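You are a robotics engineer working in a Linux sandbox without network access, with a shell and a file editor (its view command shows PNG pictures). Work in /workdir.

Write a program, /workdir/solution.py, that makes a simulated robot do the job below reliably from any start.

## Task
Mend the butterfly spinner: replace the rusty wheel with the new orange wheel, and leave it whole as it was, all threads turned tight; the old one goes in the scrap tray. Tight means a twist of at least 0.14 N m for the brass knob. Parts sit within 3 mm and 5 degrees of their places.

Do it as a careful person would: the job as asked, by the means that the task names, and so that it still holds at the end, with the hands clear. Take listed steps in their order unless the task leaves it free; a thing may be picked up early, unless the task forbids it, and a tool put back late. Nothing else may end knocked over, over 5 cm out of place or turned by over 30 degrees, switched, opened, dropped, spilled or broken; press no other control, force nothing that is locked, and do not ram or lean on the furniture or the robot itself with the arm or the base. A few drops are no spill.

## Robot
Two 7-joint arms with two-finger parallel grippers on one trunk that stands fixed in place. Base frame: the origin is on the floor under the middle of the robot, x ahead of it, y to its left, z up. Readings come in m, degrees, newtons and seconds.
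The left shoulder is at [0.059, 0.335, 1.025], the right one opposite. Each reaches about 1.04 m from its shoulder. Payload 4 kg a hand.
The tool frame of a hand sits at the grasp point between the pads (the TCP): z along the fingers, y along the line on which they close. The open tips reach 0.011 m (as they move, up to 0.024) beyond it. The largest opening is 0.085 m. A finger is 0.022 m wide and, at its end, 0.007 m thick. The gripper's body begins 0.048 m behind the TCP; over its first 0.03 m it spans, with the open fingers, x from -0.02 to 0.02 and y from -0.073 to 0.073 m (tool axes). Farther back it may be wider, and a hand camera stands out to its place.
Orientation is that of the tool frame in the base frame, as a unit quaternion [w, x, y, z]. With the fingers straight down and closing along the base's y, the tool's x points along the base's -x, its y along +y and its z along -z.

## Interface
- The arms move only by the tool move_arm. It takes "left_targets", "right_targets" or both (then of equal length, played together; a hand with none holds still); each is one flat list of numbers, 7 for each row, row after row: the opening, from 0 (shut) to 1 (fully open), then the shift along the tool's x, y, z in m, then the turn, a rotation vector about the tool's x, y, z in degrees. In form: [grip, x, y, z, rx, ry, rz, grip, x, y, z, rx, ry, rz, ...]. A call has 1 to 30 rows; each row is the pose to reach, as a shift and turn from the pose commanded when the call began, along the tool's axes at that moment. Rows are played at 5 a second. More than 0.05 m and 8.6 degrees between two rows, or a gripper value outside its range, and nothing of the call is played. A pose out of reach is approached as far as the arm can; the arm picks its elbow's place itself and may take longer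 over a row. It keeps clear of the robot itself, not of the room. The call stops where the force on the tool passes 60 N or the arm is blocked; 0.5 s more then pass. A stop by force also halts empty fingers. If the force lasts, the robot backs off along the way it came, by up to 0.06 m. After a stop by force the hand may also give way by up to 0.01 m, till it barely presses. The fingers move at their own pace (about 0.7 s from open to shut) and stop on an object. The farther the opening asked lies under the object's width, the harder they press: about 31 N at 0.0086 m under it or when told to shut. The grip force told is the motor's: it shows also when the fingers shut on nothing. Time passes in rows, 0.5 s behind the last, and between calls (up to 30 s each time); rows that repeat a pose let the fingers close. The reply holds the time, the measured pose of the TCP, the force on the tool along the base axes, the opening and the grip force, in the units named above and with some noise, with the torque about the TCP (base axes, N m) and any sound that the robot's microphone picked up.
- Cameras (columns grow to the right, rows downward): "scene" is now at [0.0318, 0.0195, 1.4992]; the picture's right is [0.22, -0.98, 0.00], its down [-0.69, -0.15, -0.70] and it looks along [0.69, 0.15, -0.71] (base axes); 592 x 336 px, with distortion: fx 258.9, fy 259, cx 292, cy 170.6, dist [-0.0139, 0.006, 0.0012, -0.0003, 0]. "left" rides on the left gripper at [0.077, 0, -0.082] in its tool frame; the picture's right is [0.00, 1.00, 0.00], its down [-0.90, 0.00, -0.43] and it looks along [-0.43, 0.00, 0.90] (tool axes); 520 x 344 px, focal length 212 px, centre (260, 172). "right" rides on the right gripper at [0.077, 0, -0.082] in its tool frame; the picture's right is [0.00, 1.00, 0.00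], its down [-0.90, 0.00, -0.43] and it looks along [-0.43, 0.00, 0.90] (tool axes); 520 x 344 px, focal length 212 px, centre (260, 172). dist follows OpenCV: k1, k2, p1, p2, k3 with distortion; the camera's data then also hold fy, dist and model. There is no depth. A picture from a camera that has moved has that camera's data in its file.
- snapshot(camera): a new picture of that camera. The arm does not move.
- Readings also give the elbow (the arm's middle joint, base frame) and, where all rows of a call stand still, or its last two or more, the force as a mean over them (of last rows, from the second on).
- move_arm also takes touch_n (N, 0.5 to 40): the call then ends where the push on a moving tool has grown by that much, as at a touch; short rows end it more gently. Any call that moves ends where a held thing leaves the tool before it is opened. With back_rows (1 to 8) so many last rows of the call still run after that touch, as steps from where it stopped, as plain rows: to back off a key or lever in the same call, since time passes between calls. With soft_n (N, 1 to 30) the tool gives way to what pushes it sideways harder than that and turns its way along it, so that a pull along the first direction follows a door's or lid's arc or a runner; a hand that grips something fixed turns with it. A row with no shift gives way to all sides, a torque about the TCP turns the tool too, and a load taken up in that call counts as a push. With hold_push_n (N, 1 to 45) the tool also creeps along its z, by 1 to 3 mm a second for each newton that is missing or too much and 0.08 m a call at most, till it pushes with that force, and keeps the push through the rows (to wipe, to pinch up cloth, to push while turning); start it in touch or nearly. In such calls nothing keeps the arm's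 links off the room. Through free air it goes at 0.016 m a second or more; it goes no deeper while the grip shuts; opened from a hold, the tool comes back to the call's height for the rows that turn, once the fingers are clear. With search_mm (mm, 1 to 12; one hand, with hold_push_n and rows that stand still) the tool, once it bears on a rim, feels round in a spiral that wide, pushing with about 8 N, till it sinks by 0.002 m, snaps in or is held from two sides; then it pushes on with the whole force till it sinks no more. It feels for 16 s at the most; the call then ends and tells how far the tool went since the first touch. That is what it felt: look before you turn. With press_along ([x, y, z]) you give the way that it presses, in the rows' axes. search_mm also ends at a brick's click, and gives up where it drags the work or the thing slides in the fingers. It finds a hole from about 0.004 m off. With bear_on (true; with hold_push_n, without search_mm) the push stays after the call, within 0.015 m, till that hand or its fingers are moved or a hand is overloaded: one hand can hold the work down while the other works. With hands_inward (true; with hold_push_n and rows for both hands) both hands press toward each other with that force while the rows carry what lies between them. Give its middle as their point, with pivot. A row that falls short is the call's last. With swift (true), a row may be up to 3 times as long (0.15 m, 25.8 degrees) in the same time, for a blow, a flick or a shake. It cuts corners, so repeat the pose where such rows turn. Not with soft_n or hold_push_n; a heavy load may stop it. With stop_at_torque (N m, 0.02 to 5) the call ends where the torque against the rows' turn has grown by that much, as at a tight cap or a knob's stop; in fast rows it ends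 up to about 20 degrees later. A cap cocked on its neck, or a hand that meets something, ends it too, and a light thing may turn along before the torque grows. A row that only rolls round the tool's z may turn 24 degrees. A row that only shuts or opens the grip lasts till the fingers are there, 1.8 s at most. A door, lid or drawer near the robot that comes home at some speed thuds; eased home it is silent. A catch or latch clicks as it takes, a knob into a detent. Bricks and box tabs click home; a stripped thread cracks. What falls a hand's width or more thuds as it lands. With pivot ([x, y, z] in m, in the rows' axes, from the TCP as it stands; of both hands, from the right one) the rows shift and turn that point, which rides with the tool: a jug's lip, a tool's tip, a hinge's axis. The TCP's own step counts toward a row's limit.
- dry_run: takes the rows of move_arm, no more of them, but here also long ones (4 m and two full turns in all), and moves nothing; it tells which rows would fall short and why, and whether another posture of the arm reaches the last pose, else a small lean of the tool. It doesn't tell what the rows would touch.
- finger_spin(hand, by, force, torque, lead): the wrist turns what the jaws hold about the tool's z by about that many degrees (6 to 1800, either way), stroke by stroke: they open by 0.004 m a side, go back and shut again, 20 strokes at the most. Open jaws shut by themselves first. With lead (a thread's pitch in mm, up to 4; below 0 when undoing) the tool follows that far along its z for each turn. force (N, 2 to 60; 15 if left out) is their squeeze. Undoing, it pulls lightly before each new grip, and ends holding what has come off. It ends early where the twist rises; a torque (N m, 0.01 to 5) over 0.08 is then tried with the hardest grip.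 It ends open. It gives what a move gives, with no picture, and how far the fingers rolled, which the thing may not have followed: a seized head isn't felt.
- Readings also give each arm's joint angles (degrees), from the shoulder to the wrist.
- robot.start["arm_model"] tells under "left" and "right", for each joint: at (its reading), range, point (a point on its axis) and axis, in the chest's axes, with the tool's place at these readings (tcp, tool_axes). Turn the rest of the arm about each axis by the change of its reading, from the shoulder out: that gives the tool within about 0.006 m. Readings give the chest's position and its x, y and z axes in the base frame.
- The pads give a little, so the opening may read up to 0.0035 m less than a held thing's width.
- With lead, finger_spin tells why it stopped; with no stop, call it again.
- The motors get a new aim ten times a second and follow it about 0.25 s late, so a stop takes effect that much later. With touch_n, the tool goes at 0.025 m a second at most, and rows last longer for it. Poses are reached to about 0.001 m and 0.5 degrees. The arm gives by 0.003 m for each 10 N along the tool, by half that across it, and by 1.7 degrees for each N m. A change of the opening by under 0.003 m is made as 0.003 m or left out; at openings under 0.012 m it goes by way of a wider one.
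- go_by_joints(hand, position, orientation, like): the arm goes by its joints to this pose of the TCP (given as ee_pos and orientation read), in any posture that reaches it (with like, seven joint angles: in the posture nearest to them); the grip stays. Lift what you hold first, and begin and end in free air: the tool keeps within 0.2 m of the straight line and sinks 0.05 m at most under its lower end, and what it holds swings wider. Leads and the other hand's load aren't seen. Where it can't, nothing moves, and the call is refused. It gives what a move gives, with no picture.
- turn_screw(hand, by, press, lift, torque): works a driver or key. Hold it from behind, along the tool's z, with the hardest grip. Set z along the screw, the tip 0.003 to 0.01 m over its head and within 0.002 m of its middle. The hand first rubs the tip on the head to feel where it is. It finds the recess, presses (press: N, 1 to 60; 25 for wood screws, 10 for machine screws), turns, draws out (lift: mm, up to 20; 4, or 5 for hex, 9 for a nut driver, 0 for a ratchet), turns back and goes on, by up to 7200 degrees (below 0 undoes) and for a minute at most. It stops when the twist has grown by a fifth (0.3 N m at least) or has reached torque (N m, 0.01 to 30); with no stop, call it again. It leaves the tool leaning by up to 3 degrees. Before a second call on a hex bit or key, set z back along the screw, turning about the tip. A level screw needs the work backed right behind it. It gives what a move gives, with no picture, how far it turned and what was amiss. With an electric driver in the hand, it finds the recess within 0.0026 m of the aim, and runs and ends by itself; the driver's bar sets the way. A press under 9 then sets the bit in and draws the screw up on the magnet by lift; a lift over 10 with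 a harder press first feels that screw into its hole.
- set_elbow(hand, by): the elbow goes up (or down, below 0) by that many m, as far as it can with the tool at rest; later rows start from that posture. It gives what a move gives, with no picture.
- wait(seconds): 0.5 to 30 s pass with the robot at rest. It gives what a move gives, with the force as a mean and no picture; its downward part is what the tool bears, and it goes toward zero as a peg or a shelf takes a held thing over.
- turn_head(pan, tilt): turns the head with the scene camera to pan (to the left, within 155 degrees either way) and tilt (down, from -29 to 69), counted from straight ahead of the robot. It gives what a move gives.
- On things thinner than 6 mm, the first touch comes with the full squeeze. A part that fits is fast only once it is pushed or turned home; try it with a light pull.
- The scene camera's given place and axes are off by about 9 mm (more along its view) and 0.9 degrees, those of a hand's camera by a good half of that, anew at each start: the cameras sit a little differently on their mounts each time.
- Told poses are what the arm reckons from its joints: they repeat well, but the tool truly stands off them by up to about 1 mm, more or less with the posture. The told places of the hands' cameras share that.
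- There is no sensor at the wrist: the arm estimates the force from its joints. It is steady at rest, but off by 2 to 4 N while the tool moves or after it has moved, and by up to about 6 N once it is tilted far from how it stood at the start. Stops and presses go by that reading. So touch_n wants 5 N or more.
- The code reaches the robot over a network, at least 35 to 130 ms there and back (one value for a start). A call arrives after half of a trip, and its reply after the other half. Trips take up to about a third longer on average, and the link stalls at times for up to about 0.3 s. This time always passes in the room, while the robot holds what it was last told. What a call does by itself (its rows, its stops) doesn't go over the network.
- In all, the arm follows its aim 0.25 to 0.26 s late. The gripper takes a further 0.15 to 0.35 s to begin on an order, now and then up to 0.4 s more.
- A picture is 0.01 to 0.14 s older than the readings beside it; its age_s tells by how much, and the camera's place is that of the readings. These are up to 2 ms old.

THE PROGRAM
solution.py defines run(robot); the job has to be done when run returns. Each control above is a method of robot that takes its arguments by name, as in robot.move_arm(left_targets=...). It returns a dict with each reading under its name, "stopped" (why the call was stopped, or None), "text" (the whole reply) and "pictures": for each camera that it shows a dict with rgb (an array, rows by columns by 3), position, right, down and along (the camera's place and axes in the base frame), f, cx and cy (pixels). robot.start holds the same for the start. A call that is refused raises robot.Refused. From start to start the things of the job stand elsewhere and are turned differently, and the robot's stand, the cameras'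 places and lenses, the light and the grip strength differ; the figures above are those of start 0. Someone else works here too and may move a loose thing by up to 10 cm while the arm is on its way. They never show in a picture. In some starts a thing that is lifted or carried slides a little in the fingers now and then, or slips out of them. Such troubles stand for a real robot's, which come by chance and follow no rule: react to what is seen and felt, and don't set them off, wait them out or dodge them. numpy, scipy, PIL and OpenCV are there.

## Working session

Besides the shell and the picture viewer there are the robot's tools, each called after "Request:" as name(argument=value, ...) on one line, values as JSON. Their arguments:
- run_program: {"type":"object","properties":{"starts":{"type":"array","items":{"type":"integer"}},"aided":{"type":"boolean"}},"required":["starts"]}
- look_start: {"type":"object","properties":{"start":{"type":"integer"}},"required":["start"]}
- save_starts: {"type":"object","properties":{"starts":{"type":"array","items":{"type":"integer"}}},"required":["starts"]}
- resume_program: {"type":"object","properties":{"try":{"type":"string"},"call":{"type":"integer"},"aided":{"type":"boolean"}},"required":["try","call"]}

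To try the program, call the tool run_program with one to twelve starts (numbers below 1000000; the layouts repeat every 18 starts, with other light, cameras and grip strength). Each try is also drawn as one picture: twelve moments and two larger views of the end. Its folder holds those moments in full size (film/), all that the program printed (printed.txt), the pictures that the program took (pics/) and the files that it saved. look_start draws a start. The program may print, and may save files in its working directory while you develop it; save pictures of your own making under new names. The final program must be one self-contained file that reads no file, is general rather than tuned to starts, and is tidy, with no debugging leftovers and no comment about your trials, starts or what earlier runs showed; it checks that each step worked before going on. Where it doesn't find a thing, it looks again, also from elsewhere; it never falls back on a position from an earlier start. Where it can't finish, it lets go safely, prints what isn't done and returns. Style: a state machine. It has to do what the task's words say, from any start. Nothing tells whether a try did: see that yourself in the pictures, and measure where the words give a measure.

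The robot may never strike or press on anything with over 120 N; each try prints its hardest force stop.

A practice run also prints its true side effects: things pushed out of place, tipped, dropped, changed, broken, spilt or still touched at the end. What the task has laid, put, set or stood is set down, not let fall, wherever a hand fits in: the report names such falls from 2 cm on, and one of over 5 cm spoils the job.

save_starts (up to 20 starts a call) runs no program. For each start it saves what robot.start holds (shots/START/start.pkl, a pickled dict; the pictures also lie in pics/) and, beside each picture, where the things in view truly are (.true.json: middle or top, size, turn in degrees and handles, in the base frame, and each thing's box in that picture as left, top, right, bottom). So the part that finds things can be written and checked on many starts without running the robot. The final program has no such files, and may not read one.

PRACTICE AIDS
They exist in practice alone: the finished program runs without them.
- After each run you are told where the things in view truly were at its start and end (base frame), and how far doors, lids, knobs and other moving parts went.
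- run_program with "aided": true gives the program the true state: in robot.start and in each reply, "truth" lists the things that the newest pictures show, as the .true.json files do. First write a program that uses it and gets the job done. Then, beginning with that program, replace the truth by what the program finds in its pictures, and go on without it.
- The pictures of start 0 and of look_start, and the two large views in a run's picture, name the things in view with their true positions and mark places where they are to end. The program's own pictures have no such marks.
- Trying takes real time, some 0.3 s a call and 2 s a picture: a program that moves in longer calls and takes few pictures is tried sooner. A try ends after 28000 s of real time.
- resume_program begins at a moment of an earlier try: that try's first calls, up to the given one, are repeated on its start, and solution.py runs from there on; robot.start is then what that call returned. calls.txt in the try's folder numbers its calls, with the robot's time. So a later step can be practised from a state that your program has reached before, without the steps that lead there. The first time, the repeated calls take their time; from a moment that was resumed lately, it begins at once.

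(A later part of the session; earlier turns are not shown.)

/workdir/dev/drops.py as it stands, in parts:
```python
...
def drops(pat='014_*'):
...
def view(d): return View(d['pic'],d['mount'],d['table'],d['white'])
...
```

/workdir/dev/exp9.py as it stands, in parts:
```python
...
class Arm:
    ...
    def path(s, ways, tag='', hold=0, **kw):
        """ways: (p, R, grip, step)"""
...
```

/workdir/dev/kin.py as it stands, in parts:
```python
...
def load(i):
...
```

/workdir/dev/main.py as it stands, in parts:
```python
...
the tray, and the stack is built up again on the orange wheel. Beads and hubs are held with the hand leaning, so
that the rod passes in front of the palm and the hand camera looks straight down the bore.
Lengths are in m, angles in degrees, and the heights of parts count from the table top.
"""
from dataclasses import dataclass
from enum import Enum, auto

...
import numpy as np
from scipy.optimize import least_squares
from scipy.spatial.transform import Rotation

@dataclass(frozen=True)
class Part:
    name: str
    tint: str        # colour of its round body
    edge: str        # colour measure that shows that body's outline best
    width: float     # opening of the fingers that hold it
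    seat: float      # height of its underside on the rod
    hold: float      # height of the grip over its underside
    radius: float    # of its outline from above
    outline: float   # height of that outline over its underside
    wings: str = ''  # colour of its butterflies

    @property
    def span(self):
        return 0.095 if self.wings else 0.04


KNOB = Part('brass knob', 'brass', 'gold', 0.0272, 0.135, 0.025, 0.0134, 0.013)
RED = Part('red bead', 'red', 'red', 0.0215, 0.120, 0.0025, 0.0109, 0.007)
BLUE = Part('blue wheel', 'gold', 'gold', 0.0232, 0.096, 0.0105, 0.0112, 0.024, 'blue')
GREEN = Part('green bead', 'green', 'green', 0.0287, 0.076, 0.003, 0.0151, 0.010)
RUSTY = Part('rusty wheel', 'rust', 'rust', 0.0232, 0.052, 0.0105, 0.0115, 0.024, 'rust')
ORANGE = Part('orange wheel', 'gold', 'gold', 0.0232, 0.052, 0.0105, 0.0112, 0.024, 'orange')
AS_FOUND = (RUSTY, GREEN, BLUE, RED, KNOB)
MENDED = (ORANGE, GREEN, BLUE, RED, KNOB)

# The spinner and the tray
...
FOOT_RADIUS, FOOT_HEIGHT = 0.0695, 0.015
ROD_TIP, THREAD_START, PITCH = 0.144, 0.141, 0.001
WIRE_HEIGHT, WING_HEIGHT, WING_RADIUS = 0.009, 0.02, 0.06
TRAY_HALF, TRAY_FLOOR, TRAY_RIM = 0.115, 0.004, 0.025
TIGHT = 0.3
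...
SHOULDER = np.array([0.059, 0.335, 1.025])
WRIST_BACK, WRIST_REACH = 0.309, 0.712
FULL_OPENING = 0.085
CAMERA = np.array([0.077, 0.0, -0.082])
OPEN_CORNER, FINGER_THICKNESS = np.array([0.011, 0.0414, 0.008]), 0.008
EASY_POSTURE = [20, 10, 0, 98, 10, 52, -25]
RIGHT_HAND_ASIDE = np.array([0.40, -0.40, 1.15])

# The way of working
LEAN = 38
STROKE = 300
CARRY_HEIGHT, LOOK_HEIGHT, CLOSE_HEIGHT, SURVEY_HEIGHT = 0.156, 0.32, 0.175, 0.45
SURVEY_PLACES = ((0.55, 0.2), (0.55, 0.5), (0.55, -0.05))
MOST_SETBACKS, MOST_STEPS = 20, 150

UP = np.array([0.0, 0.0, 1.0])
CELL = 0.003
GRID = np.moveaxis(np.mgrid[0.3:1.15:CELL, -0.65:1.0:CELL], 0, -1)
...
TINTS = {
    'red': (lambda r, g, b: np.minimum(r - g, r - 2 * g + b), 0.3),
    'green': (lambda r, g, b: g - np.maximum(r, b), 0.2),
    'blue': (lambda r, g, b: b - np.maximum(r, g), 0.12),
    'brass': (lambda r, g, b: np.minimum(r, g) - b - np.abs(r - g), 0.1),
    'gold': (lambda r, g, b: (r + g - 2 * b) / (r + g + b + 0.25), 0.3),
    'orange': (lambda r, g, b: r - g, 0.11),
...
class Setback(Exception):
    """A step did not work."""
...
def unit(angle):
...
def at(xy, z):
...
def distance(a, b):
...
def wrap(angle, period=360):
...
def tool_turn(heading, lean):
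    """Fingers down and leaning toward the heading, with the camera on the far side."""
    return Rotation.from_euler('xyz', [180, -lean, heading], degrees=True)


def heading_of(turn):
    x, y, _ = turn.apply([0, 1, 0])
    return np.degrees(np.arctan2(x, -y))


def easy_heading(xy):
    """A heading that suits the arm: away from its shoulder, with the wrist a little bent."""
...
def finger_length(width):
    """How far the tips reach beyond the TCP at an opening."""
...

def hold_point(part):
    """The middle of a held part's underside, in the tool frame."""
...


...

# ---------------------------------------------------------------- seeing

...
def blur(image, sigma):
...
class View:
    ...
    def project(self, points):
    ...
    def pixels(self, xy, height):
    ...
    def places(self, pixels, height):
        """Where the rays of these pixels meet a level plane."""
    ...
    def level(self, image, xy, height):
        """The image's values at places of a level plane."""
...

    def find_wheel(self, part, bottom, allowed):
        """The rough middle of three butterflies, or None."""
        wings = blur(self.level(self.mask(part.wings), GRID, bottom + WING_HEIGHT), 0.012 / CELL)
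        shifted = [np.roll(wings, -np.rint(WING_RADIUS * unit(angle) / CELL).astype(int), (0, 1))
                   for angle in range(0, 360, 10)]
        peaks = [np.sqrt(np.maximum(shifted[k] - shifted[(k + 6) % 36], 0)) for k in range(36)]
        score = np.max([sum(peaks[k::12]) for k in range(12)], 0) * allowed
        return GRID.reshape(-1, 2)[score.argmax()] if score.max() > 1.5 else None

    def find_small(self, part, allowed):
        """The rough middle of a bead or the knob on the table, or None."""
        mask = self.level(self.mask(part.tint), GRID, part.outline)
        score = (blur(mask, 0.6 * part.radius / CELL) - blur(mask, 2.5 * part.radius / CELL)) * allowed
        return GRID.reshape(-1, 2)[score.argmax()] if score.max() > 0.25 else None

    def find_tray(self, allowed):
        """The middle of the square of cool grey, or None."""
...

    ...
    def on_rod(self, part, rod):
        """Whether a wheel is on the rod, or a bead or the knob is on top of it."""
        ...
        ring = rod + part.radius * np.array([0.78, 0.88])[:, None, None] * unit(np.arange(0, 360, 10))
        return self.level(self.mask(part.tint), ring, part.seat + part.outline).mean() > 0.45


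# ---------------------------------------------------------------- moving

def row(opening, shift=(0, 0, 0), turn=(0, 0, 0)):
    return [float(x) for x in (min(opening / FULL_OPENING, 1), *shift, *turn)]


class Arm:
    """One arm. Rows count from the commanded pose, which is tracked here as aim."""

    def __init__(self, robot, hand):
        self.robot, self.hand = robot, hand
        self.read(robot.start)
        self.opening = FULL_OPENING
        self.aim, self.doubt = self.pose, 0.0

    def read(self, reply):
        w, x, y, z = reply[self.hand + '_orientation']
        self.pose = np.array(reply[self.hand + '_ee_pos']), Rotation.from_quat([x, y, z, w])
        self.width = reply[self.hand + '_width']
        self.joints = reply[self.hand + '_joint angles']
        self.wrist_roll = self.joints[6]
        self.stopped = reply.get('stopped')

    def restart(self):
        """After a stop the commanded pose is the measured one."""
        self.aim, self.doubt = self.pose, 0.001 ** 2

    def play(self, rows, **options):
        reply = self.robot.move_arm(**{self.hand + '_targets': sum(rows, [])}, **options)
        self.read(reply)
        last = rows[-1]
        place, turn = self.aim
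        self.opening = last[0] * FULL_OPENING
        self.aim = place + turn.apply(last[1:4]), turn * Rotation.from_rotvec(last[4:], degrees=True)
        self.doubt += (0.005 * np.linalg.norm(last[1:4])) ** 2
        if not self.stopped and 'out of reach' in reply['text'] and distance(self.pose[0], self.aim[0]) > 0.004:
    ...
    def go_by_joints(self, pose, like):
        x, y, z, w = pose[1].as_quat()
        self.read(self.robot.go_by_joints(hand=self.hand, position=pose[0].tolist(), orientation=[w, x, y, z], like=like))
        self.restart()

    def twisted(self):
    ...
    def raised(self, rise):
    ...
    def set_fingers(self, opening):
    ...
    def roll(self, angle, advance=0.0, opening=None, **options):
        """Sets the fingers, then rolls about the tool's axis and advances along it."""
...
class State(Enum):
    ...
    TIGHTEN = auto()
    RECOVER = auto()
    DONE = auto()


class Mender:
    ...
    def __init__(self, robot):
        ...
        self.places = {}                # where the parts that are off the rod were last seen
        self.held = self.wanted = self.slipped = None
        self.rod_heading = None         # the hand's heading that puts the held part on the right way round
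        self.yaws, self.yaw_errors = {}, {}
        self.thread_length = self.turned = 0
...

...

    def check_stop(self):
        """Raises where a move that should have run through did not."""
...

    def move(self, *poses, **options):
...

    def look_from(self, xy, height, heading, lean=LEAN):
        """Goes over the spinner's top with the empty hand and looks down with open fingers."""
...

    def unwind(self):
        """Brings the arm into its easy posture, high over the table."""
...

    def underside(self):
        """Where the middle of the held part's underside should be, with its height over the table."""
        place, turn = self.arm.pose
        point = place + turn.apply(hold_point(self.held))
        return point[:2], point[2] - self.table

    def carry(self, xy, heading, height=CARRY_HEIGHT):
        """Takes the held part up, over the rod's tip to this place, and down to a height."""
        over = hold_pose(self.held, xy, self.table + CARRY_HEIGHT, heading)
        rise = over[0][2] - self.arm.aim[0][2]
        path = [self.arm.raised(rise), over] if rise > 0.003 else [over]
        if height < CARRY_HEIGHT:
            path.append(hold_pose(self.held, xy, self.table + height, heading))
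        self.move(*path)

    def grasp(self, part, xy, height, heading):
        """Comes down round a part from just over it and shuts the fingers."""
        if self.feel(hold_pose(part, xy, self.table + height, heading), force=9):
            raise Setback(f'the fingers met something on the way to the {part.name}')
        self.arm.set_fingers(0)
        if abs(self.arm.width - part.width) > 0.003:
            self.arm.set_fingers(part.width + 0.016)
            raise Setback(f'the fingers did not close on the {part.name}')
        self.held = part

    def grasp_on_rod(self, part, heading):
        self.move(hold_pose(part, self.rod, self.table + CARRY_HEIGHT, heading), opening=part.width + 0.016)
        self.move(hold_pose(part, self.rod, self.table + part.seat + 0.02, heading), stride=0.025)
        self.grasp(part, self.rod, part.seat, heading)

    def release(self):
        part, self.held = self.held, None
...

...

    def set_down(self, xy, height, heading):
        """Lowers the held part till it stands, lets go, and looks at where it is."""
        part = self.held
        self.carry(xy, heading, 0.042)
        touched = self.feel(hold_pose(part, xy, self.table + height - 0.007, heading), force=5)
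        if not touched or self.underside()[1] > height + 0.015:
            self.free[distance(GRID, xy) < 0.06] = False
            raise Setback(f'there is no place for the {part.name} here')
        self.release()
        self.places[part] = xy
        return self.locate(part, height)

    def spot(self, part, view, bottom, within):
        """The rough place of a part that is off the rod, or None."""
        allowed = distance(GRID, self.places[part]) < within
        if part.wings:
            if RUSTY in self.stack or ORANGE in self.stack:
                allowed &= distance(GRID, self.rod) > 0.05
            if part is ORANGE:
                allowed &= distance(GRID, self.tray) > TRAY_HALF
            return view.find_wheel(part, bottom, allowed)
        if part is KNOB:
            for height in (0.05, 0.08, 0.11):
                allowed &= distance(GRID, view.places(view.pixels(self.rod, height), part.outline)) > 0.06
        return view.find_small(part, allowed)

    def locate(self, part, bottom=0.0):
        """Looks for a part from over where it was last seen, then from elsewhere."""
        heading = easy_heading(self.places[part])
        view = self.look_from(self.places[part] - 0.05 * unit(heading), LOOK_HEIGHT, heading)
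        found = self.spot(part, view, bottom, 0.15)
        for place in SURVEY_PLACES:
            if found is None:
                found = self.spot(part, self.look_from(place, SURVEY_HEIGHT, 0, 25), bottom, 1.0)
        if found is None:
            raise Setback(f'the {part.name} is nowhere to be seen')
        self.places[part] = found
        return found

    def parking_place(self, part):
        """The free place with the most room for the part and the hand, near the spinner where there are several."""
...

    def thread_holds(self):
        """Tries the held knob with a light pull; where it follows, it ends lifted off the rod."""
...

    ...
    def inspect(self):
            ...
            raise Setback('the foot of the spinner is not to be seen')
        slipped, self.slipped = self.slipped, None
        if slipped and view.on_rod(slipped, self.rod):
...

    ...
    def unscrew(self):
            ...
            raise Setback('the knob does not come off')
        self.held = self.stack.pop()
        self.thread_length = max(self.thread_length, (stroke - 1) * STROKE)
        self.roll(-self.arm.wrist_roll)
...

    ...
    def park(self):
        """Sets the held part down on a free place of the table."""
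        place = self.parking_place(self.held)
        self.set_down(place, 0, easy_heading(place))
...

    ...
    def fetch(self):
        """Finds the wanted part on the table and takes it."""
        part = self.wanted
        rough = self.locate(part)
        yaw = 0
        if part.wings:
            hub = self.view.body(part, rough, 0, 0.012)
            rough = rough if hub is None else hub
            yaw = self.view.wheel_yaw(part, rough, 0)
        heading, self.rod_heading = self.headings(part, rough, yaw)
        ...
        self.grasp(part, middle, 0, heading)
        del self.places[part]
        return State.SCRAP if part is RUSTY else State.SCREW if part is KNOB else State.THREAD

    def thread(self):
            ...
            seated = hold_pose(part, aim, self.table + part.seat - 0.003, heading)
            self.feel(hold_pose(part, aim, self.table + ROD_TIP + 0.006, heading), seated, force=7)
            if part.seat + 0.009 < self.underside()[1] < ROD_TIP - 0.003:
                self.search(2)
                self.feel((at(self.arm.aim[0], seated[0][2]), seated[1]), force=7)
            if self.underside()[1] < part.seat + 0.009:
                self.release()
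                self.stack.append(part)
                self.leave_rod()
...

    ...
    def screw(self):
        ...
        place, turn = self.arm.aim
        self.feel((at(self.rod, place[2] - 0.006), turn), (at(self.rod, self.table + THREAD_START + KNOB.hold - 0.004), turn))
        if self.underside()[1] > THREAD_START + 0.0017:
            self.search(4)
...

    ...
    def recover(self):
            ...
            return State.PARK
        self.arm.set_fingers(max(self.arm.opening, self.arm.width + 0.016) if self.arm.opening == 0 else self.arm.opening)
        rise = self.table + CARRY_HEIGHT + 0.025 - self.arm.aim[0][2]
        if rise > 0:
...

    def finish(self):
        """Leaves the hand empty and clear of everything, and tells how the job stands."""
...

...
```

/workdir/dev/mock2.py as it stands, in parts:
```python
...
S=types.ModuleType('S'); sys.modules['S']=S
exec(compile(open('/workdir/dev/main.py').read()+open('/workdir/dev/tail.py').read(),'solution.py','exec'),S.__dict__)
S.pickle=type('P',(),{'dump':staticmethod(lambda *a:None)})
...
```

```bash
cd /workdir; cat > dev/t_small.py <<'E'
from t_stray import *
res={}
for r in sorted(glob.glob('runs/01[24]_*')):
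    if r.endswith('012_start75'): continue
    T={}
    for d in pickle.load(open(f'{r}/views.pkl','rb')):
        if d['held'] or d['white'] is None or d['state'] in('GAUGE',) or d['rod'] is None or not d['mount'].any(): continue
        V=view(d)
        if V.position[2]<1.0: continue
        for part in (KNOB,RED,GREEN):
            al=distance(GRID,SHOULDER[:2])<1.0
            for h in (0.05,0.08,0.11,0.14): al&=distance(GRID,V.places(V.pixels(d['rod'],h),part.outline))>0.035
            for n,t in d['truth'].items():
                if 'wheel' in n and part is KNOB:
                    a=np.radians(t['yaw']); c=np.array(t['centre'][:2])-np.array([[np.cos(a),-np.sin(a)],[np.sin(a),np.cos(a)]])@OFF[n]; al&=distance(GRID,c)>0.03
            mask=V.level(V.mask(part.tint),GRID,part.outline)
            sc=(blur(mask,0.6*part.radius/CELL)-blur(mask,2.5*part.radius/CELL))*al
            t=d['truth'].get(part.name); near=np.zeros_like(al)
            if t:
                near=distance(GRID,V.places(V.project(np.array(t['centre'])),part.outline))<0.03
                if 0.74<t['centre'][2]<0.77 and (al&near).any(): res.setdefault((part.name,'true'),[]).append((round(float(sc[near].max()),2),r[-3:],d['tag']))
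            f=sc*~near; res.setdefault((part.name,'false'),[]).append((round(float(f.max()),2),r[-3:],d['tag'],np.round(GRID.reshape(-1,2)[f.argmax()],2).tolist()))
for k,v in res.items():
    v.sort(reverse=k[1]=='false'); print(k,len(v),np.median([a[0] for a in v]),v[:8])
E
python3 dev/t_small.py
```

```text
('brass knob', 'true') 224 0.54 [(0.0, '112', '131'), (-0.0, '112', '133'), (0.0, '112', '135'), (0.0, '115', '105'), (0.0, '115', '123'), (0.0, '115', '141'), (0.0, '115', '57'), (0.0, '115', '87')]
('brass knob', 'false') 263 0.1 [(0.64, '110', '113', [0.7, 0.15]), (0.63, '122', '114', [0.73, 0.58]), (0.63, '110', '117', [0.71, 0.15]), (0.62, '110', '119', [0.71, 0.15]), (0.58, '122', '112', [0.73, 0.58]), (0.55, '122', '108', [0.73, 0.58]), (0.55, '119', '117', [0.69, 0.2]), (0.54, '119', '123', [0.65, 0.19])]
('red bead', 'false') 263 0.08 [(0.77, '112', '79', [1.01, 0.19]), (0.76, '112', '81', [1.02, 0.22]), (0.75, 't72', '54', [1.03, 0.44]), (0.75, 't72', '200', [1.03, 0.44]), (0.75, '112', '77', [1.02, 0.24]), (0.75, '112', '115', [0.99, 0.23]), (0.74, 't72', '80', [1.06, 0.33]), (0.74, 't72', '112', [1.01, 0.47])]
('green bead', 'false') 263 0.0 [(0.66, '122', '114', [0.94, 0.23]), (0.66, '122', '112', [0.94, 0.23]), (0.65, '122', '110', [0.94, 0.23]), (0.61, '110', '119', [0.65, 0.12]), (0.61, '110', '113', [0.65, 0.12]), (0.56, '110', '117', [0.65, 0.12]), (0.44, '122', '108', [0.93, 0.23]), (0.07, 't79', '95', [0.79, 0.34])]
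('red bead', 'true') 194 0.59 [(0.0, '117', '136'), (0.0, '117', '138'), (0.0, '117', '140'), (0.0, 't85', '108'), (0.0, 't85', '125'), (0.0, 't85', '129'), (0.0, 't85', '159'), (0.0, 't85', '163')]
('green bead', 'true') 97 0.56 [(0.0, '115', '125'), (0.0, '115', '129'), (0.0, '115', '131'), (0.0, '117', '140'), (0.0, 't72', '110'), (0.0, 't72', '112'), (0.0, 't72', '125'), (0.0, 't72', '136')]
```

```bash
cd /workdir; python3 dev/show.py 014_start112 a1 1 all 1 79; python3 dev/show.py 012_start72 a2 1 all 1 54;  python3 dev/show.py 014_start122 a3 1 all 1 114; python3 dev/show.py 014_start119 a4 1 all 1 117; python3 -c "
import cv2,numpy as np
I=[cv2.imread(f'tmp/a{k}.png') for k in (1,2,3,4)]
cv2.imwrite('tmp/a.png',np.vstack([np.hstack(I[:2]),np.hstack(I[2:])]))"
```

```text
(no output)
```

View /workdir/tmp/a.png

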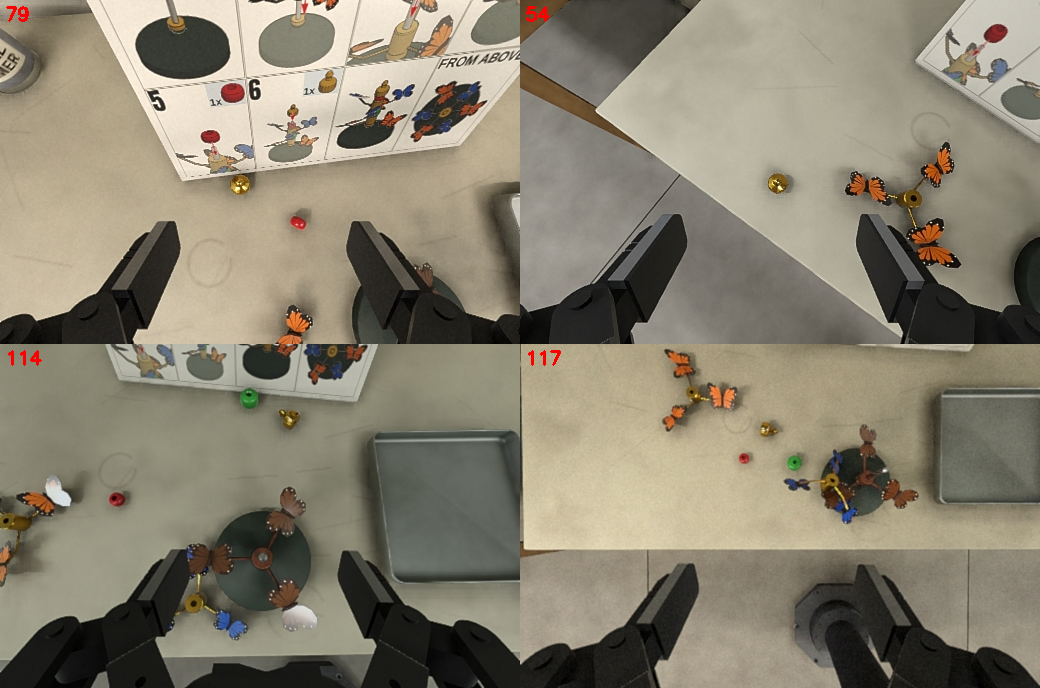

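```bash
cd /workdir; cat > dev/t_bm.py <<'E'
from t_stray import *
main.TINTS['b2']=(lambda r,g,b:g-b-0.45*(r-b),0.04)
main.TINTS['b3']=(lambda r,g,b:g-b-0.42*(r-b),0.05)
rows=[]
for x in drops():
    t=x['truth']
    if not t or len(x['views'])<4 or not (x['part'] is KNOB or x['views'][3]['tag'] in('99','153')): continue
    d=x['views'][3]; V=view(d); c=V.project(np.array(t['centre'])); 
    ims=[d['pic']['rgb'][:,:,::-1].copy()]+[np.dstack([(V.mask(k)*255).astype(np.uint8)]*3) for k in ('brass','b2','b3','gold')]
    rows.append(np.vstack([cv2.resize(cv2.getRectSubPix(im,(56,56),(float(c[0]),float(c[1]))),(128,128),interpolation=cv2.INTER_CUBIC) for im in ims]))
cv2.imwrite('tmp/a.png',np.hstack(rows))
E
python3 dev/t_bm.py
```

```text
(no output)
```

View /workdir/tmp/a.png

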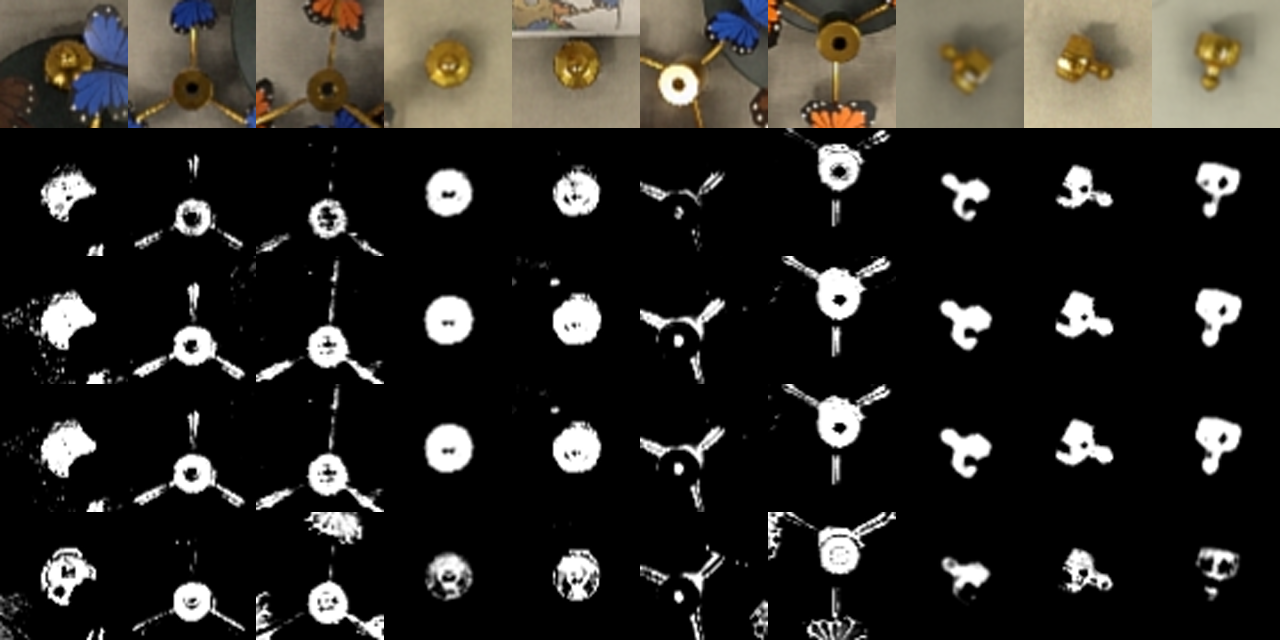

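```bash
cd /workdir; cp dev/main.py dev/main_v3.py; python3 - <<'E'
s=open('dev/main.py').read()
def rep(a,b,n=1):
    global s
    assert s.count(a)==n,(a,s.count(a)); s=s.replace(a,b)
def between(a,b,new):
    global s
    i=s.index(a); j=s.index(b,i); s=s[:i]+new+s[j:]

rep('''that the rod passes in front of the palm and the hand camera looks straight down the bore.
''','''that the rod passes in front of the palm and the hand camera looks straight down the bore. A part that slips is
sought from several sides, taken as it lies and stood up again.
''')
rep('from dataclasses import dataclass\n','from collections import Counter\nfrom dataclasses import dataclass\n')
rep('from scipy.optimize','from scipy.ndimage import map_coordinates\nfrom scipy.optimize')
between('@dataclass(frozen=True)\nclass Part','AS_FOUND','''@dataclass(frozen=True)
class Part:
    name: str
    tint: str         # colour of its round body
    edge: str         # colour that shows this body's outline best
    width: float      # opening of the fingers that hold it
    length: float     # of its round body
    radius: float     # of its outline from above
    outline: float    # height of that outline over its underside
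    seat: float       # height of its underside on the rod
    hold: float       # height of the finger tips over its underside
    lean: float = 38  # of the hand that holds it
    wings: str = ''   # colour of its butterflies

    @property
    def span(self):
        return 0.095 if self.wings else 0.04


KNOB = Part('brass knob', 'brass', 'gold', 0.0272, 0.019, 0.0134, 0.013, 0.135, 0.0012, lean=0)
RED = Part('red bead', 'red', 'red', 0.0215, 0.014, 0.0109, 0.007, 0.120, 0.0025)
BLUE = Part('blue wheel', 'brass', 'gold', 0.0232, 0.024, 0.0112, 0.024, 0.096, 0.0105, wings='blue')
GREEN = Part('green bead', 'green', 'green', 0.0287, 0.020, 0.0151, 0.010, 0.076, 0.003)
RUSTY = Part('rusty wheel', 'rust', 'rust', 0.0232, 0.024, 0.0115, 0.024, 0.052, 0.0105, wings='rust')
ORANGE = Part('orange wheel', 'brass', 'gold', 0.0232, 0.024, 0.0112, 0.024, 0.052, 0.0105, wings='orange')
''')
rep("WIRE_HEIGHT, WING_HEIGHT, WING_RADIUS = 0.009, 0.02, 0.06\n","WIRE_HEIGHT, WING_HEIGHT, WING_RADIUS, WHEEL_HEIGHT = 0.009, 0.02, 0.057, 0.035\nKNOB_HEIGHT, KNOB_NECK = 0.034, 0.005\n")
rep("WRIST_BACK, WRIST_REACH = 0.309, 0.712\nFULL_OPENING = 0.085\n","WRIST_BACK, WRIST_NEAREST, WRIST_FARTHEST = 0.309, 0.27, 0.712\nFULL_OPENING, HALF_PAD = 0.085, 0.011\n")
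rep("""RIGHT_HAND_ASIDE = np.array([0.40, -0.40, 1.15])
""","""RIGHT_HAND_ASIDE = np.array([0.40, -0.40, 1.15])
# Balls (x, y, z, radius) that fill the half-open hand in the tool frame; the first four are the finger tips
HAND = np.array([[x, y, 0.016, 0.005] for x in (-0.006, 0.006) for y in (-0.027, 0.027)]
                + [[0, side * y, z, radius] for side in (-1, 1) for y, z, radius in ((0.034, -0.015, 0.014),
                                                                                      (0.048, -0.058, 0.022))]
                + [[0, 0, -0.1, 0.042], [0, 0, -0.16, 0.05], [0, 0, -0.23, 0.055], [0.077, 0, -0.1, 0.03]])
""")
rep("LEAN = 38\nSTROKE = 300\n","LOOK_LEAN, STANDING_LEANS = 38, (-15, 55)\nGRIP_DEPTH, STROKE = 0.0125, 300\n")
rep("MOST_SETBACKS, MOST_STEPS = 20, 150","MOST_REPEATS, MOST_STEPS = 6, 200")
rep("""'brass': (lambda r, g, b: np.minimum(r, g) - b - np.abs(r - g), 0.1),
    'gold': (lambda r, g, b: (r + g - 2 * b) / (r + g + b + 0.25), 0.3),""","""'brass': (lambda r, g, b: np.minimum(2 * (g - b) - 0.84 * (r - b), 2 * r - g - b), 0.1),
    'gold': (lambda r, g, b: (r + g - 2 * b) / (r + g + b + 0.25), None),""")
rep("""    return Rotation.from_euler('xyz', [180, -lean, heading], degrees=True)


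def heading_of(turn):
    x, y, _ = turn.apply([0, 1, 0])
    return np.degrees(np.arctan2(x, -y))
""","""    return Rotation.from_euler('xyz', np.stack(np.broadcast_arrays(180, -lean, heading), -1), degrees=True)
""")
between('def hold_point(part):','# ---------------------------------------------------------------- seeing','''def hold_point(part, lean):
    """The middle of a held part's underside, in the tool frame."""
    sin, cos = np.sin(np.radians(lean)), np.cos(np.radians(lean))
    drop = part.hold + GRIP_DEPTH * cos + HALF_PAD * np.abs(sin)
    return np.stack([-drop * sin, 0 * drop, finger_length(part.width) - GRIP_DEPTH + drop * cos], -1)


def hold_pose(part, xy, z, heading, lean=None):
    """The pose that holds a part upright with its underside at this place."""
    lean = part.lean if lean is None else lean
    turn = tool_turn(heading, lean)
    return at(xy, z) - turn.apply(hold_point(part, lean)), turn


def look_pose(xy, z, heading, lean=LOOK_LEAN):
    """The pose that puts the hand camera at this place."""
    turn = tool_turn(heading, lean)
    return at(xy, z) - turn.apply(CAMERA), turn


def hand_balls(poses):
    return poses[0][:, None] + np.einsum('pij,bj->pbi', poses[1].as_matrix(), HAND[:, :3])


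def leeway(poses, table, columns):
    """For each pose, the hand's gap to the table and to columns (x, y, radius, height), or the arm's reach to spare."""
    balls = hand_balls(poses) - table * UP
    gaps = [(balls[..., 2] - HAND[:, 3])[:, 4:].min(1)]
    for x, y, radius, height in columns:
        gaps.append((np.maximum(distance(balls[..., :2], (x, y)) - radius, balls[..., 2] - height) - HAND[:, 3]).min(1))
    for rise in (0, CARRY_HEIGHT):
        stretch = distance(poses[0] + rise * UP - poses[1].apply([0, 0, WRIST_BACK]), SHOULDER)
        gaps += [WRIST_FARTHEST - stretch, stretch - WRIST_NEAREST]
    return np.min(gaps, 0)


''')
between('    def find_wheel(self','    def find_tray(self','''    def find_wheel(self, part, bottom, allowed):
        """The rough middle of three butterflies, or None."""
        wings = blur(self.level(self.mask(part.wings), GRID, bottom + WING_HEIGHT), 0.012 / CELL)
        shifted = [np.roll(wings, -np.rint(WING_RADIUS * unit(angle) / CELL).astype(int), (0, 1))
                   for angle in range(0, 360, 10)]
        peaks = [np.sqrt(np.maximum(shifted[k] - shifted[(k + 6) % 36], 0)) for k in range(36)]
        score = np.max([sum(peaks[k::12]) for k in range(12)], 0) * allowed
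        return GRID.reshape(-1, 2)[score.argmax()] if score.max() > 1.5 else None

    def find_small(self, part, allowed):
        """The rough middle of a bead or the knob on the table, or None."""
        mask = self.level(self.mask(part.tint), GRID, part.outline)
        score = (blur(mask, 0.6 * part.radius / CELL) - blur(mask, 2.5 * part.radius / CELL)) * allowed
        return GRID.reshape(-1, 2)[score.argmax()] if score.max() > 0.25 else None

''')
rep('''        return self.level(self.mask(part.tint), ring, part.seat + part.outline).mean() > 0.45
''','''        return self.level(self.mask(part.tint), ring, part.seat + part.outline).mean() > 0.45

    def patches(self, tint, radius, points):
        """How well the picture shows a patch of this colour and size at each point."""
        mask, size = self.mask(tint), radius * self.picture['f'] / (self.position[2] - self.table)
        image = np.sqrt(np.maximum(blur(mask, 0.6 * size) - blur(mask, 2 * size), 0))
        return map_coordinates(image, np.moveaxis(self.project(points), -1, 0)[::-1], order=1)

    def lie(self, part, middle):
        """The middle and the axis of a bead or the knob, by whether its shape is that of one standing or lying."""
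        offsets = np.moveaxis(np.mgrid[-35:36, -35:36], 0, -1) * 0.001
        mask = 2 * self.level(self.mask(part.tint), middle[:2] + offsets, middle[2] - self.table) - 1
        axes, shapes = [UP], [distance(offsets, 0) < part.radius]
        for azimuth in range(0, 360, 6):
            along, across = offsets @ unit(azimuth), np.abs(offsets @ unit(azimuth + 90))
            neck = (along > 0) & (along < KNOB_HEIGHT - KNOB.length / 2) & (across < KNOB_NECK) & (part is KNOB)
            axes.append(at(unit(azimuth), 0))
            shapes.append(neck | ((2 * along / part.length) ** 4 + (across / part.radius) ** 4 < 1))
        scores = np.array([cv2.filter2D(mask, -1, shape.astype(np.float32)) for shape in shapes])
        shape, i, j = np.unravel_index((scores - 1e3 * (distance(offsets, 0) > 0.012)).argmax(), scores.shape)
        return middle + at(offsets[i, j], 0), axes[shape]


def find_in_space(views, part, points):
    """The point at which the views agree on a part's body, and the axis of a wheel, or None."""
    body = np.mean([view.patches(part.tint, part.radius, points) for view in views], 0)
    if not part.wings:
        return (points[body.argmax()], UP) if body.max() > 0.35 else None
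    ranks = np.argsort(-body)[:5000]
    ranks = ranks[np.sort(np.unique(np.rint(points[ranks] / 0.012), axis=0, return_index=True)[1])[:60]]
    tilts = np.mgrid[-70:71:7, -70:71:7, 0:1].reshape(3, -1).T
    turns = Rotation.from_rotvec(tilts[distance(tilts, 0) <= 70], degrees=True).as_matrix()
    ring = np.einsum('tij,wj->twi', turns, at(WING_RADIUS * unit(np.arange(0, 360, 8)), WING_HEIGHT - part.length / 2))
    wings = np.mean([view.patches(part.wings, 0.02, points[ranks, None, None] + ring) for view in views], 0)
    score = wings.reshape(len(ranks), len(turns), 3, -1).mean(2).max(2) + body[ranks, None]
    hub, turn = np.unravel_index(score.argmax(), score.shape)
    return (points[ranks[hub]], turns[turn, :, 2]) if score[hub, turn] - body[ranks[hub]] > 0.3 else None
''')
rep("""        self.read(self.robot.go_by_joints(hand=self.hand, position=pose[0].tolist(), orientation=[w, x, y, z], like=like))
""","""        self.read(self.robot.go_by_joints(hand=self.hand, position=pose[0].tolist(), orientation=[w, x, y, z],
                                          like=like))
""")
rep("    RECOVER = auto()\n","    RECOVER = auto()\n    RESCUE = auto()\n")
between('        self.held = self.wanted = self.slipped = None','    def check_stop(self):','''        self.strays = []                # those of them that have to be sought and stood up
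        self.failed_grips = []          # the hand's turns with which the first of these could not be taken
        self.held = self.wanted = None
        self.lean = 0                   # of the hand while the held part is upright
        self.rod_heading = None         # the hand's heading that puts the held part on the right way round
        self.yaws, self.yaw_errors = {}, {}
        self.thread_length = self.turned = 0
        self.scrapped = self.tight = False
        self.misses = Counter()

    def run(self):
        state, setbacks = State.SURVEY, Counter()
        for _ in range(MOST_STEPS):
            try:
                state = getattr(self, state.name.lower())()
            except (Setback, self.robot.Refused) as trouble:
                print(f'{state.name}: {trouble}')
                setbacks[str(trouble)[:60]] += 1
                state = State.RECOVER
            if state is State.DONE or MOST_REPEATS in setbacks.values():
                break
        self.finish()

    # ------------------------------------------------------------ shared steps

    def lose(self, part, why):
        self.strays.append(part)
        raise Setback(f'the {part.name} {why}')

    def check(self):
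        """Raises where the held part is gone."""
        if self.held and self.arm.width < self.held.width - 0.009:
            part, self.held = self.held, None
            self.lose(part, 'slipped out of the fingers')

''')
between('    def look_from(self','    def unwind(self):','''    def look_from(self, xy, height, heading, lean=LOOK_LEAN):
        """Goes over the spinner's top with the empty hand and looks down with open fingers."""
        rise = look_pose(xy, self.table + LOOK_HEIGHT, heading, lean)[0][2] - self.arm.aim[0][2]
        if rise > 0.02 and self.arm.opening < FULL_OPENING:
            self.move(self.arm.raised(min(rise, 0.06)))
        self.move(look_pose(xy, self.table + height, heading, lean), opening=FULL_OPENING)
        return self.look()

    def look_at(self, xy):
        """Looks at a place of the table from nearly over it."""
        heading = easy_heading(xy)
        short = max(distance(xy, SHOULDER[:2]) - 0.84, 0.05)
        return self.look_from(xy - short * unit(heading), LOOK_HEIGHT, heading)

''')
between('    def underside(self):','    def release(self):','''    def underside(self):
        """Where the middle of the held part's underside should be, with its height over the table."""
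        place, turn = self.arm.pose
        point = place + turn.apply(hold_point(self.held, self.lean))
        return point[:2], point[2] - self.table

    def carry(self, xy, heading, height=CARRY_HEIGHT):
        """Takes the held part up, over the rod's tip to this place, and down to a height."""
        over, goal = (hold_pose(self.held, xy, self.table + z, heading, self.lean) for z in (CARRY_HEIGHT, height))
        rise = over[0][2] - self.arm.aim[0][2]
        self.move(*[self.arm.raised(rise)] * int(rise > 0.003), over, *[goal] * (height < CARRY_HEIGHT))

    def close_on(self, part, lean):
        self.arm.set_fingers(0)
        if abs(self.arm.width - part.width) > 0.003:
            self.arm.set_fingers(max(self.arm.width, part.width) + 0.016)
            raise Setback(f'the fingers did not close on the {part.name}')
        self.held, self.lean = part, lean

    def grasp(self, part, xy, height, heading):
        """Comes down round a part from just over it and shuts the fingers."""
        if self.feel(hold_pose(part, xy, self.table + height, heading), force=9):
            raise Setback(f'the fingers met something on the way to the {part.name}')
        self.close_on(part, part.lean)

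    def grasp_on_rod(self, part, heading):
        self.move(hold_pose(part, self.rod, self.table + CARRY_HEIGHT, heading), opening=part.width + 0.016)
        self.move(hold_pose(part, self.rod, self.table + part.seat + 0.02, heading), stride=0.025)
        self.grasp(part, self.rod, part.seat, heading)

''')
between('    def set_down(self','    def thread_holds(self):','''    def set_down(self, xy, height, heading):
        """Lowers the held part till it stands, lets go, and looks at where it is."""
        part = self.held
        self.carry(xy, heading, 0.042)
        touched = self.feel(hold_pose(part, xy, self.table + height - 0.012, heading, self.lean), force=5)
        if not touched or self.underside()[1] > height + 0.022:
            self.free[distance(GRID, xy) < 0.06] = False
            raise Setback(f'there is no place for the {part.name} here')
        self.release()
        self.places[part] = xy
        return self.locate(part, height)

    def unlike(self, part, xy):
        """Whether places are clear of the other parts that could be taken for this one."""
        clear = np.ones(np.shape(xy)[:-1], bool)
        for other, place in self.places.items():
            if other is not part and {part, other} == {RUSTY, ORANGE}:
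                clear &= distance(xy, place) > 0.09
            elif other is not part and other.tint == part.tint:
                clear &= distance(xy, place) > 0.025
        return clear

    def locate(self, part, bottom=0.0):
        """Finds a part near where it was last seen."""
        view, away = self.look_at(self.places[part]), distance(GRID, self.places[part])
        allowed = (away < 0.14) & (distance(GRID, self.rod) > 0.1) & self.unlike(part, GRID)
        if part.wings:
            found = view.find_wheel(part, bottom, allowed)
        else:
            found = view.find_small(part, allowed * (1 - 3 * away))
        if found is None:
            self.lose(part, 'is not where it was')
        self.places[part] = found
        return found

    def seek(self, part):
        """The middle and the axis of a part that may lie anywhere and anyhow."""
        views = [self.look_from(place, SURVEY_HEIGHT, 0) for place in SURVEY_PLACES]
        places = GRID[(GRID[..., 0] > 0.42) & (distance(GRID, SHOULDER[:2]) < 1) & self.unlike(part, GRID)]
        off_rod = distance(places, self.rod)
        layers = []
        for height in np.arange(0.007, 0.16, 0.003):
            possible = (off_rod < 0.13) | (height < (0.05 if part.wings else 0.022))
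            if part is KNOB and height < THREAD_START:
                possible &= off_rod > 0.022
            layers.append(at(places[possible], self.table + height))
        points = np.vstack(layers)
        found = find_in_space(views, part, points)
        if found:
            views.append(self.look_at(found[0][:2]))
            found = find_in_space(views, part, points[distance(points, found[0]) < 0.04])
        if not found:
            raise Setback(f'the {part.name} is nowhere to be seen')
        return found if part.wings else views[-1].lie(part, found[0])

    def columns(self, part, stack):
        """What the hand has to clear on its way to a part: the spinner with this stack, and the other parts."""
        columns = [(*self.rod, FOOT_RADIUS, FOOT_HEIGHT), (*self.rod, 0.012, ROD_TIP)]
        columns += [(*self.rod, other.span - 0.005, other.seat + WHEEL_HEIGHT) for other in stack if other.wings]
        return columns + [(*place, other.span - 0.02, WHEEL_HEIGHT if other.wings else other.length)
                          for other, place in self.places.items() if other is not part]

    def tangled(self, part):
        """Whether a wheel on the table reaches under those on the rod."""
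        return part.wings and any(other.wings for other in self.stack) and distance(self.places[part], self.rod) < 0.17

    def parking_place(self, part, lean):
        """The free place with the most room for the part and the hand, near the spinner where there are several."""
        room = cv2.distanceTransform(self.free.astype(np.uint8), cv2.DIST_L2, 5) * CELL
        places, room = GRID[::2, ::2].reshape(-1, 2), room[::2, ::2].ravel()
        margins = [room - part.span - 0.01, distance(places, self.rod) - part.span - 0.11]
        margins += [leeway(hold_pose(part, places, self.table, easy_heading(places), each), self.table,
                           self.columns(part, MENDED)) for each in {lean, part.lean}]
        taken = {other: place for other, place in self.places.items() if other is not part}
        if not part.wings and BLUE in self.stack:
            taken[BLUE] = self.parking_place(BLUE, BLUE.lean)
        margins += [distance(places, place) - part.span - other.span for other, place in taken.items()]
        return places[np.argmax(np.minimum(np.min(margins, 0), 0.02) - 0.02 * distance(places, self.rod))]

    def headings(self, part, xy, yaw):
        """The hand's heading for taking a part from the table, and the one that then suits it at the rod."""
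        turns = np.arange(-60, 61)
        picks = easy_heading(xy) + turns
        rod_turns = np.zeros(len(turns))
        if part in self.yaws:
            rod_turns = wrap(self.yaws[part] - yaw + picks - easy_heading(self.rod), 120)
        gaps = leeway(hold_pose(part, xy, self.table, picks), self.table, self.columns(part, self.stack))
        if gaps.max() < 0 or self.tangled(part):
            self.lose(part, 'is hard to get at')
        best = np.argmin((turns / 35) ** 2 + (rod_turns / 30) ** 2 + (np.maximum(0.012 - gaps, 0) / 0.004) ** 2)
        return picks[best], easy_heading(self.rod) + np.clip(rod_turns[best], -35, 35)

    def best_grip(self, part, middle, axis):
        """The pose for taking a part as it lies, the hand's lean from the part's axis, and the pose's leeway."""
        if part in (RED, GREEN) and axis @ (middle - SHOULDER) > 0:
            axis = -axis
        steepest = 50 if part.wings else 130
        spins, leans = np.mgrid[0:360:6, -steepest:steepest + 1:5].reshape(2, -1)
        tilt = Rotation.align_vectors([axis], [UP])[0]
        places, turns = hold_pose(part, np.zeros(2), -part.length / 2, spins, leans)
        places, turns = middle + tilt.apply(places), tilt * turns
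        tips = (hand_balls((places, turns))[:, :4, 2] - HAND[:4, 3]).min(1)
        lifts = np.maximum(self.table + 0.002 - tips, 0)
        places += lifts[:, None] * UP
        gaps = leeway((places, turns), self.table, self.columns(part, self.stack))
        swings = (turns * tool_turn(easy_heading(middle[:2]), 25).inv()).magnitude()
        left_tilted = np.abs(leans - np.clip(leans, *STANDING_LEANS))
        cost = (np.maximum(0.01 - gaps, 0) / 0.003) ** 2 + (lifts / 0.01) ** 2 + (swings / 1.2) ** 2
        cost += (np.minimum(left_tilted, 45) / 18) ** 2 + (turns.apply([0, 1, 0])[:, 2] / 0.3) ** 2
        for failed in self.failed_grips:
            cost += 4 * ((turns * failed.inv()).magnitude() < 0.6)
        best = cost.argmin()
        return (places[best], turns[best]), leans[best], gaps[best]

''')
between("        slipped, self.slipped = self.slipped, None","        self.yaw_errors = {","""        if self.strays:
            return State.RESCUE
        if self.stack and not view.on_rod(self.stack[-1], self.rod):
            self.lose(self.stack.pop(), 'is not on the rod')
""")
rep("""        self.held = self.stack.pop()
        self.thread_length""","""        self.held, self.lean = self.stack.pop(), KNOB.lean
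        self.thread_length""")
rep("place = self.parking_place(self.held)","place = self.parking_place(self.held, self.lean)")
rep("""        part = self.wanted
        rough = self.locate(part)
""","""        part = self.wanted
        self.misses[part] += 1
        if self.misses[part] > 2:
            del self.misses[part]
            self.lose(part, 'cannot be taken the usual way')
        rough = self.locate(part)
""")
rep("        del self.places[part]\n        return State.SCRAP if part is RUSTY else State.SCREW","        del self.places[part], self.misses[part]\n        return State.SCRAP if part is RUSTY else State.SCREW")
between("            self.feel(hold_pose(part, aim, self.table + ROD_TIP + 0.006","            if self.underside()[1] < part.seat + 0.009:","""            self.feel(hold_pose(part, aim, self.table + ROD_TIP + 0.006, heading), seated, force=7)
            for feel_round in (False, True):
                if part.seat + 0.009 < self.underside()[1] < ROD_TIP - 0.003:
                    if feel_round:
                        self.search(2)
                    self.feel((at(self.arm.aim[0], seated[0][2]), seated[1]), force=10)
""")
rep("""        self.feel((at(self.rod, place[2] - 0.006), turn), (at(self.rod, self.table + THREAD_START + KNOB.hold - 0.004), turn))
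""","""        self.feel(*((at(self.rod, place[2] - drop), turn) for drop in (0.006, CARRY_HEIGHT - THREAD_START + 0.004)))
""")
rep("""        self.arm.set_fingers(max(self.arm.opening, self.arm.width + 0.016) if self.arm.opening == 0 else self.arm.opening)
""","""        if self.arm.opening == 0:
            self.arm.set_fingers(self.arm.width + 0.016)
""")
rep("""    def finish(self):""",'''    def rescue(self):
        """Seeks a stray part and takes it as it lies; wheels that are in the way come off the rod first."""
        part = self.strays[0]
        middle, axis = self.seek(part)
        self.places[part] = middle[:2]
        if distance(middle[:2], self.rod) < 0.008:
            del self.places[part]
            self.stack.append(self.strays.pop(0))
            return State.INSPECT
        if part is RUSTY and distance(middle[:2], self.tray) < 0.03 and middle[2] < self.table + TRAY_RIM:
            self.scrapped = bool(self.strays.pop(0))
            return State.INSPECT
        (place, turn), lean, gap = self.best_grip(part, middle, axis)
        if self.tangled(part) or gap < 0 and any(other.wings for other in self.stack):
            return State.UNSCREW if KNOB in self.stack else State.TAKE
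        if gap < -0.012:
            raise Setback(f'the {part.name} is out of reach')
        self.failed_grips.append(turn)
        start = place - turn.apply([0, 0, 0.03])
        self.move((at(start, max(self.table + CARRY_HEIGHT + 0.03, start[2] + 0.03)), turn), opening=part.width + 0.018)
        self.move((start + 0.03 * UP, turn), stride=0.025)
        if self.feel((start, turn), (place, turn), force=8):
            if distance(self.arm.pose[0], place) > 0.012:
                raise Setback(f'the fingers met something on the way to the {part.name}')
            self.move(self.arm.raised(0.002))
        self.close_on(part, np.clip(lean, *STANDING_LEANS))
        del self.places[self.strays.pop(0)]
        self.failed_grips.clear()
        self.move(self.arm.raised(self.table + CARRY_HEIGHT + part.span / 2 - middle[2]), stride=0.02)
        return State.PARK

    def finish(self):''')
open('dev/main.py','w').write(s)
E
grep -n "LEAN\b\|heading_of\|hold_point(\|reach_left\|hand_gap\|KNOB.hold\|\.spot(" dev/main.py; awk 'length>120{print FILENAME": "FNR}' dev/main.py
python3 - <<'E'
import sys; sys.path.insert(0,'/workdir/dev')
import main as A, main_v3 as B, numpy as np
for a,b in zip(A.AS_FOUND,B.AS_FOUND): print(a.name,np.round(A.hold_point(a,a.lean)-B.hold_point(b),5))
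E
```

```text
72:LOOK_LEAN, STANDING_LEANS = 38, (-15, 55)
136:def hold_point(part, lean):
147:    return at(xy, z) - turn.apply(hold_point(part, lean)), turn
150:def look_pose(xy, z, heading, lean=LOOK_LEAN):
640:    def look_from(self, xy, height, heading, lean=LOOK_LEAN):
667:        point = place + turn.apply(hold_point(self.held, self.lean))
rusty wheel [-2.e-05  0.e+00 -2.e-05]
green bead [-2.e-05  0.e+00 -2.e-05]
blue wheel [-2.e-05  0.e+00 -2.e-05]
red bead [-2.e-05  0.e+00 -2.e-05]
brass knob [-0.e+00  0.e+00  1.e-05]
```

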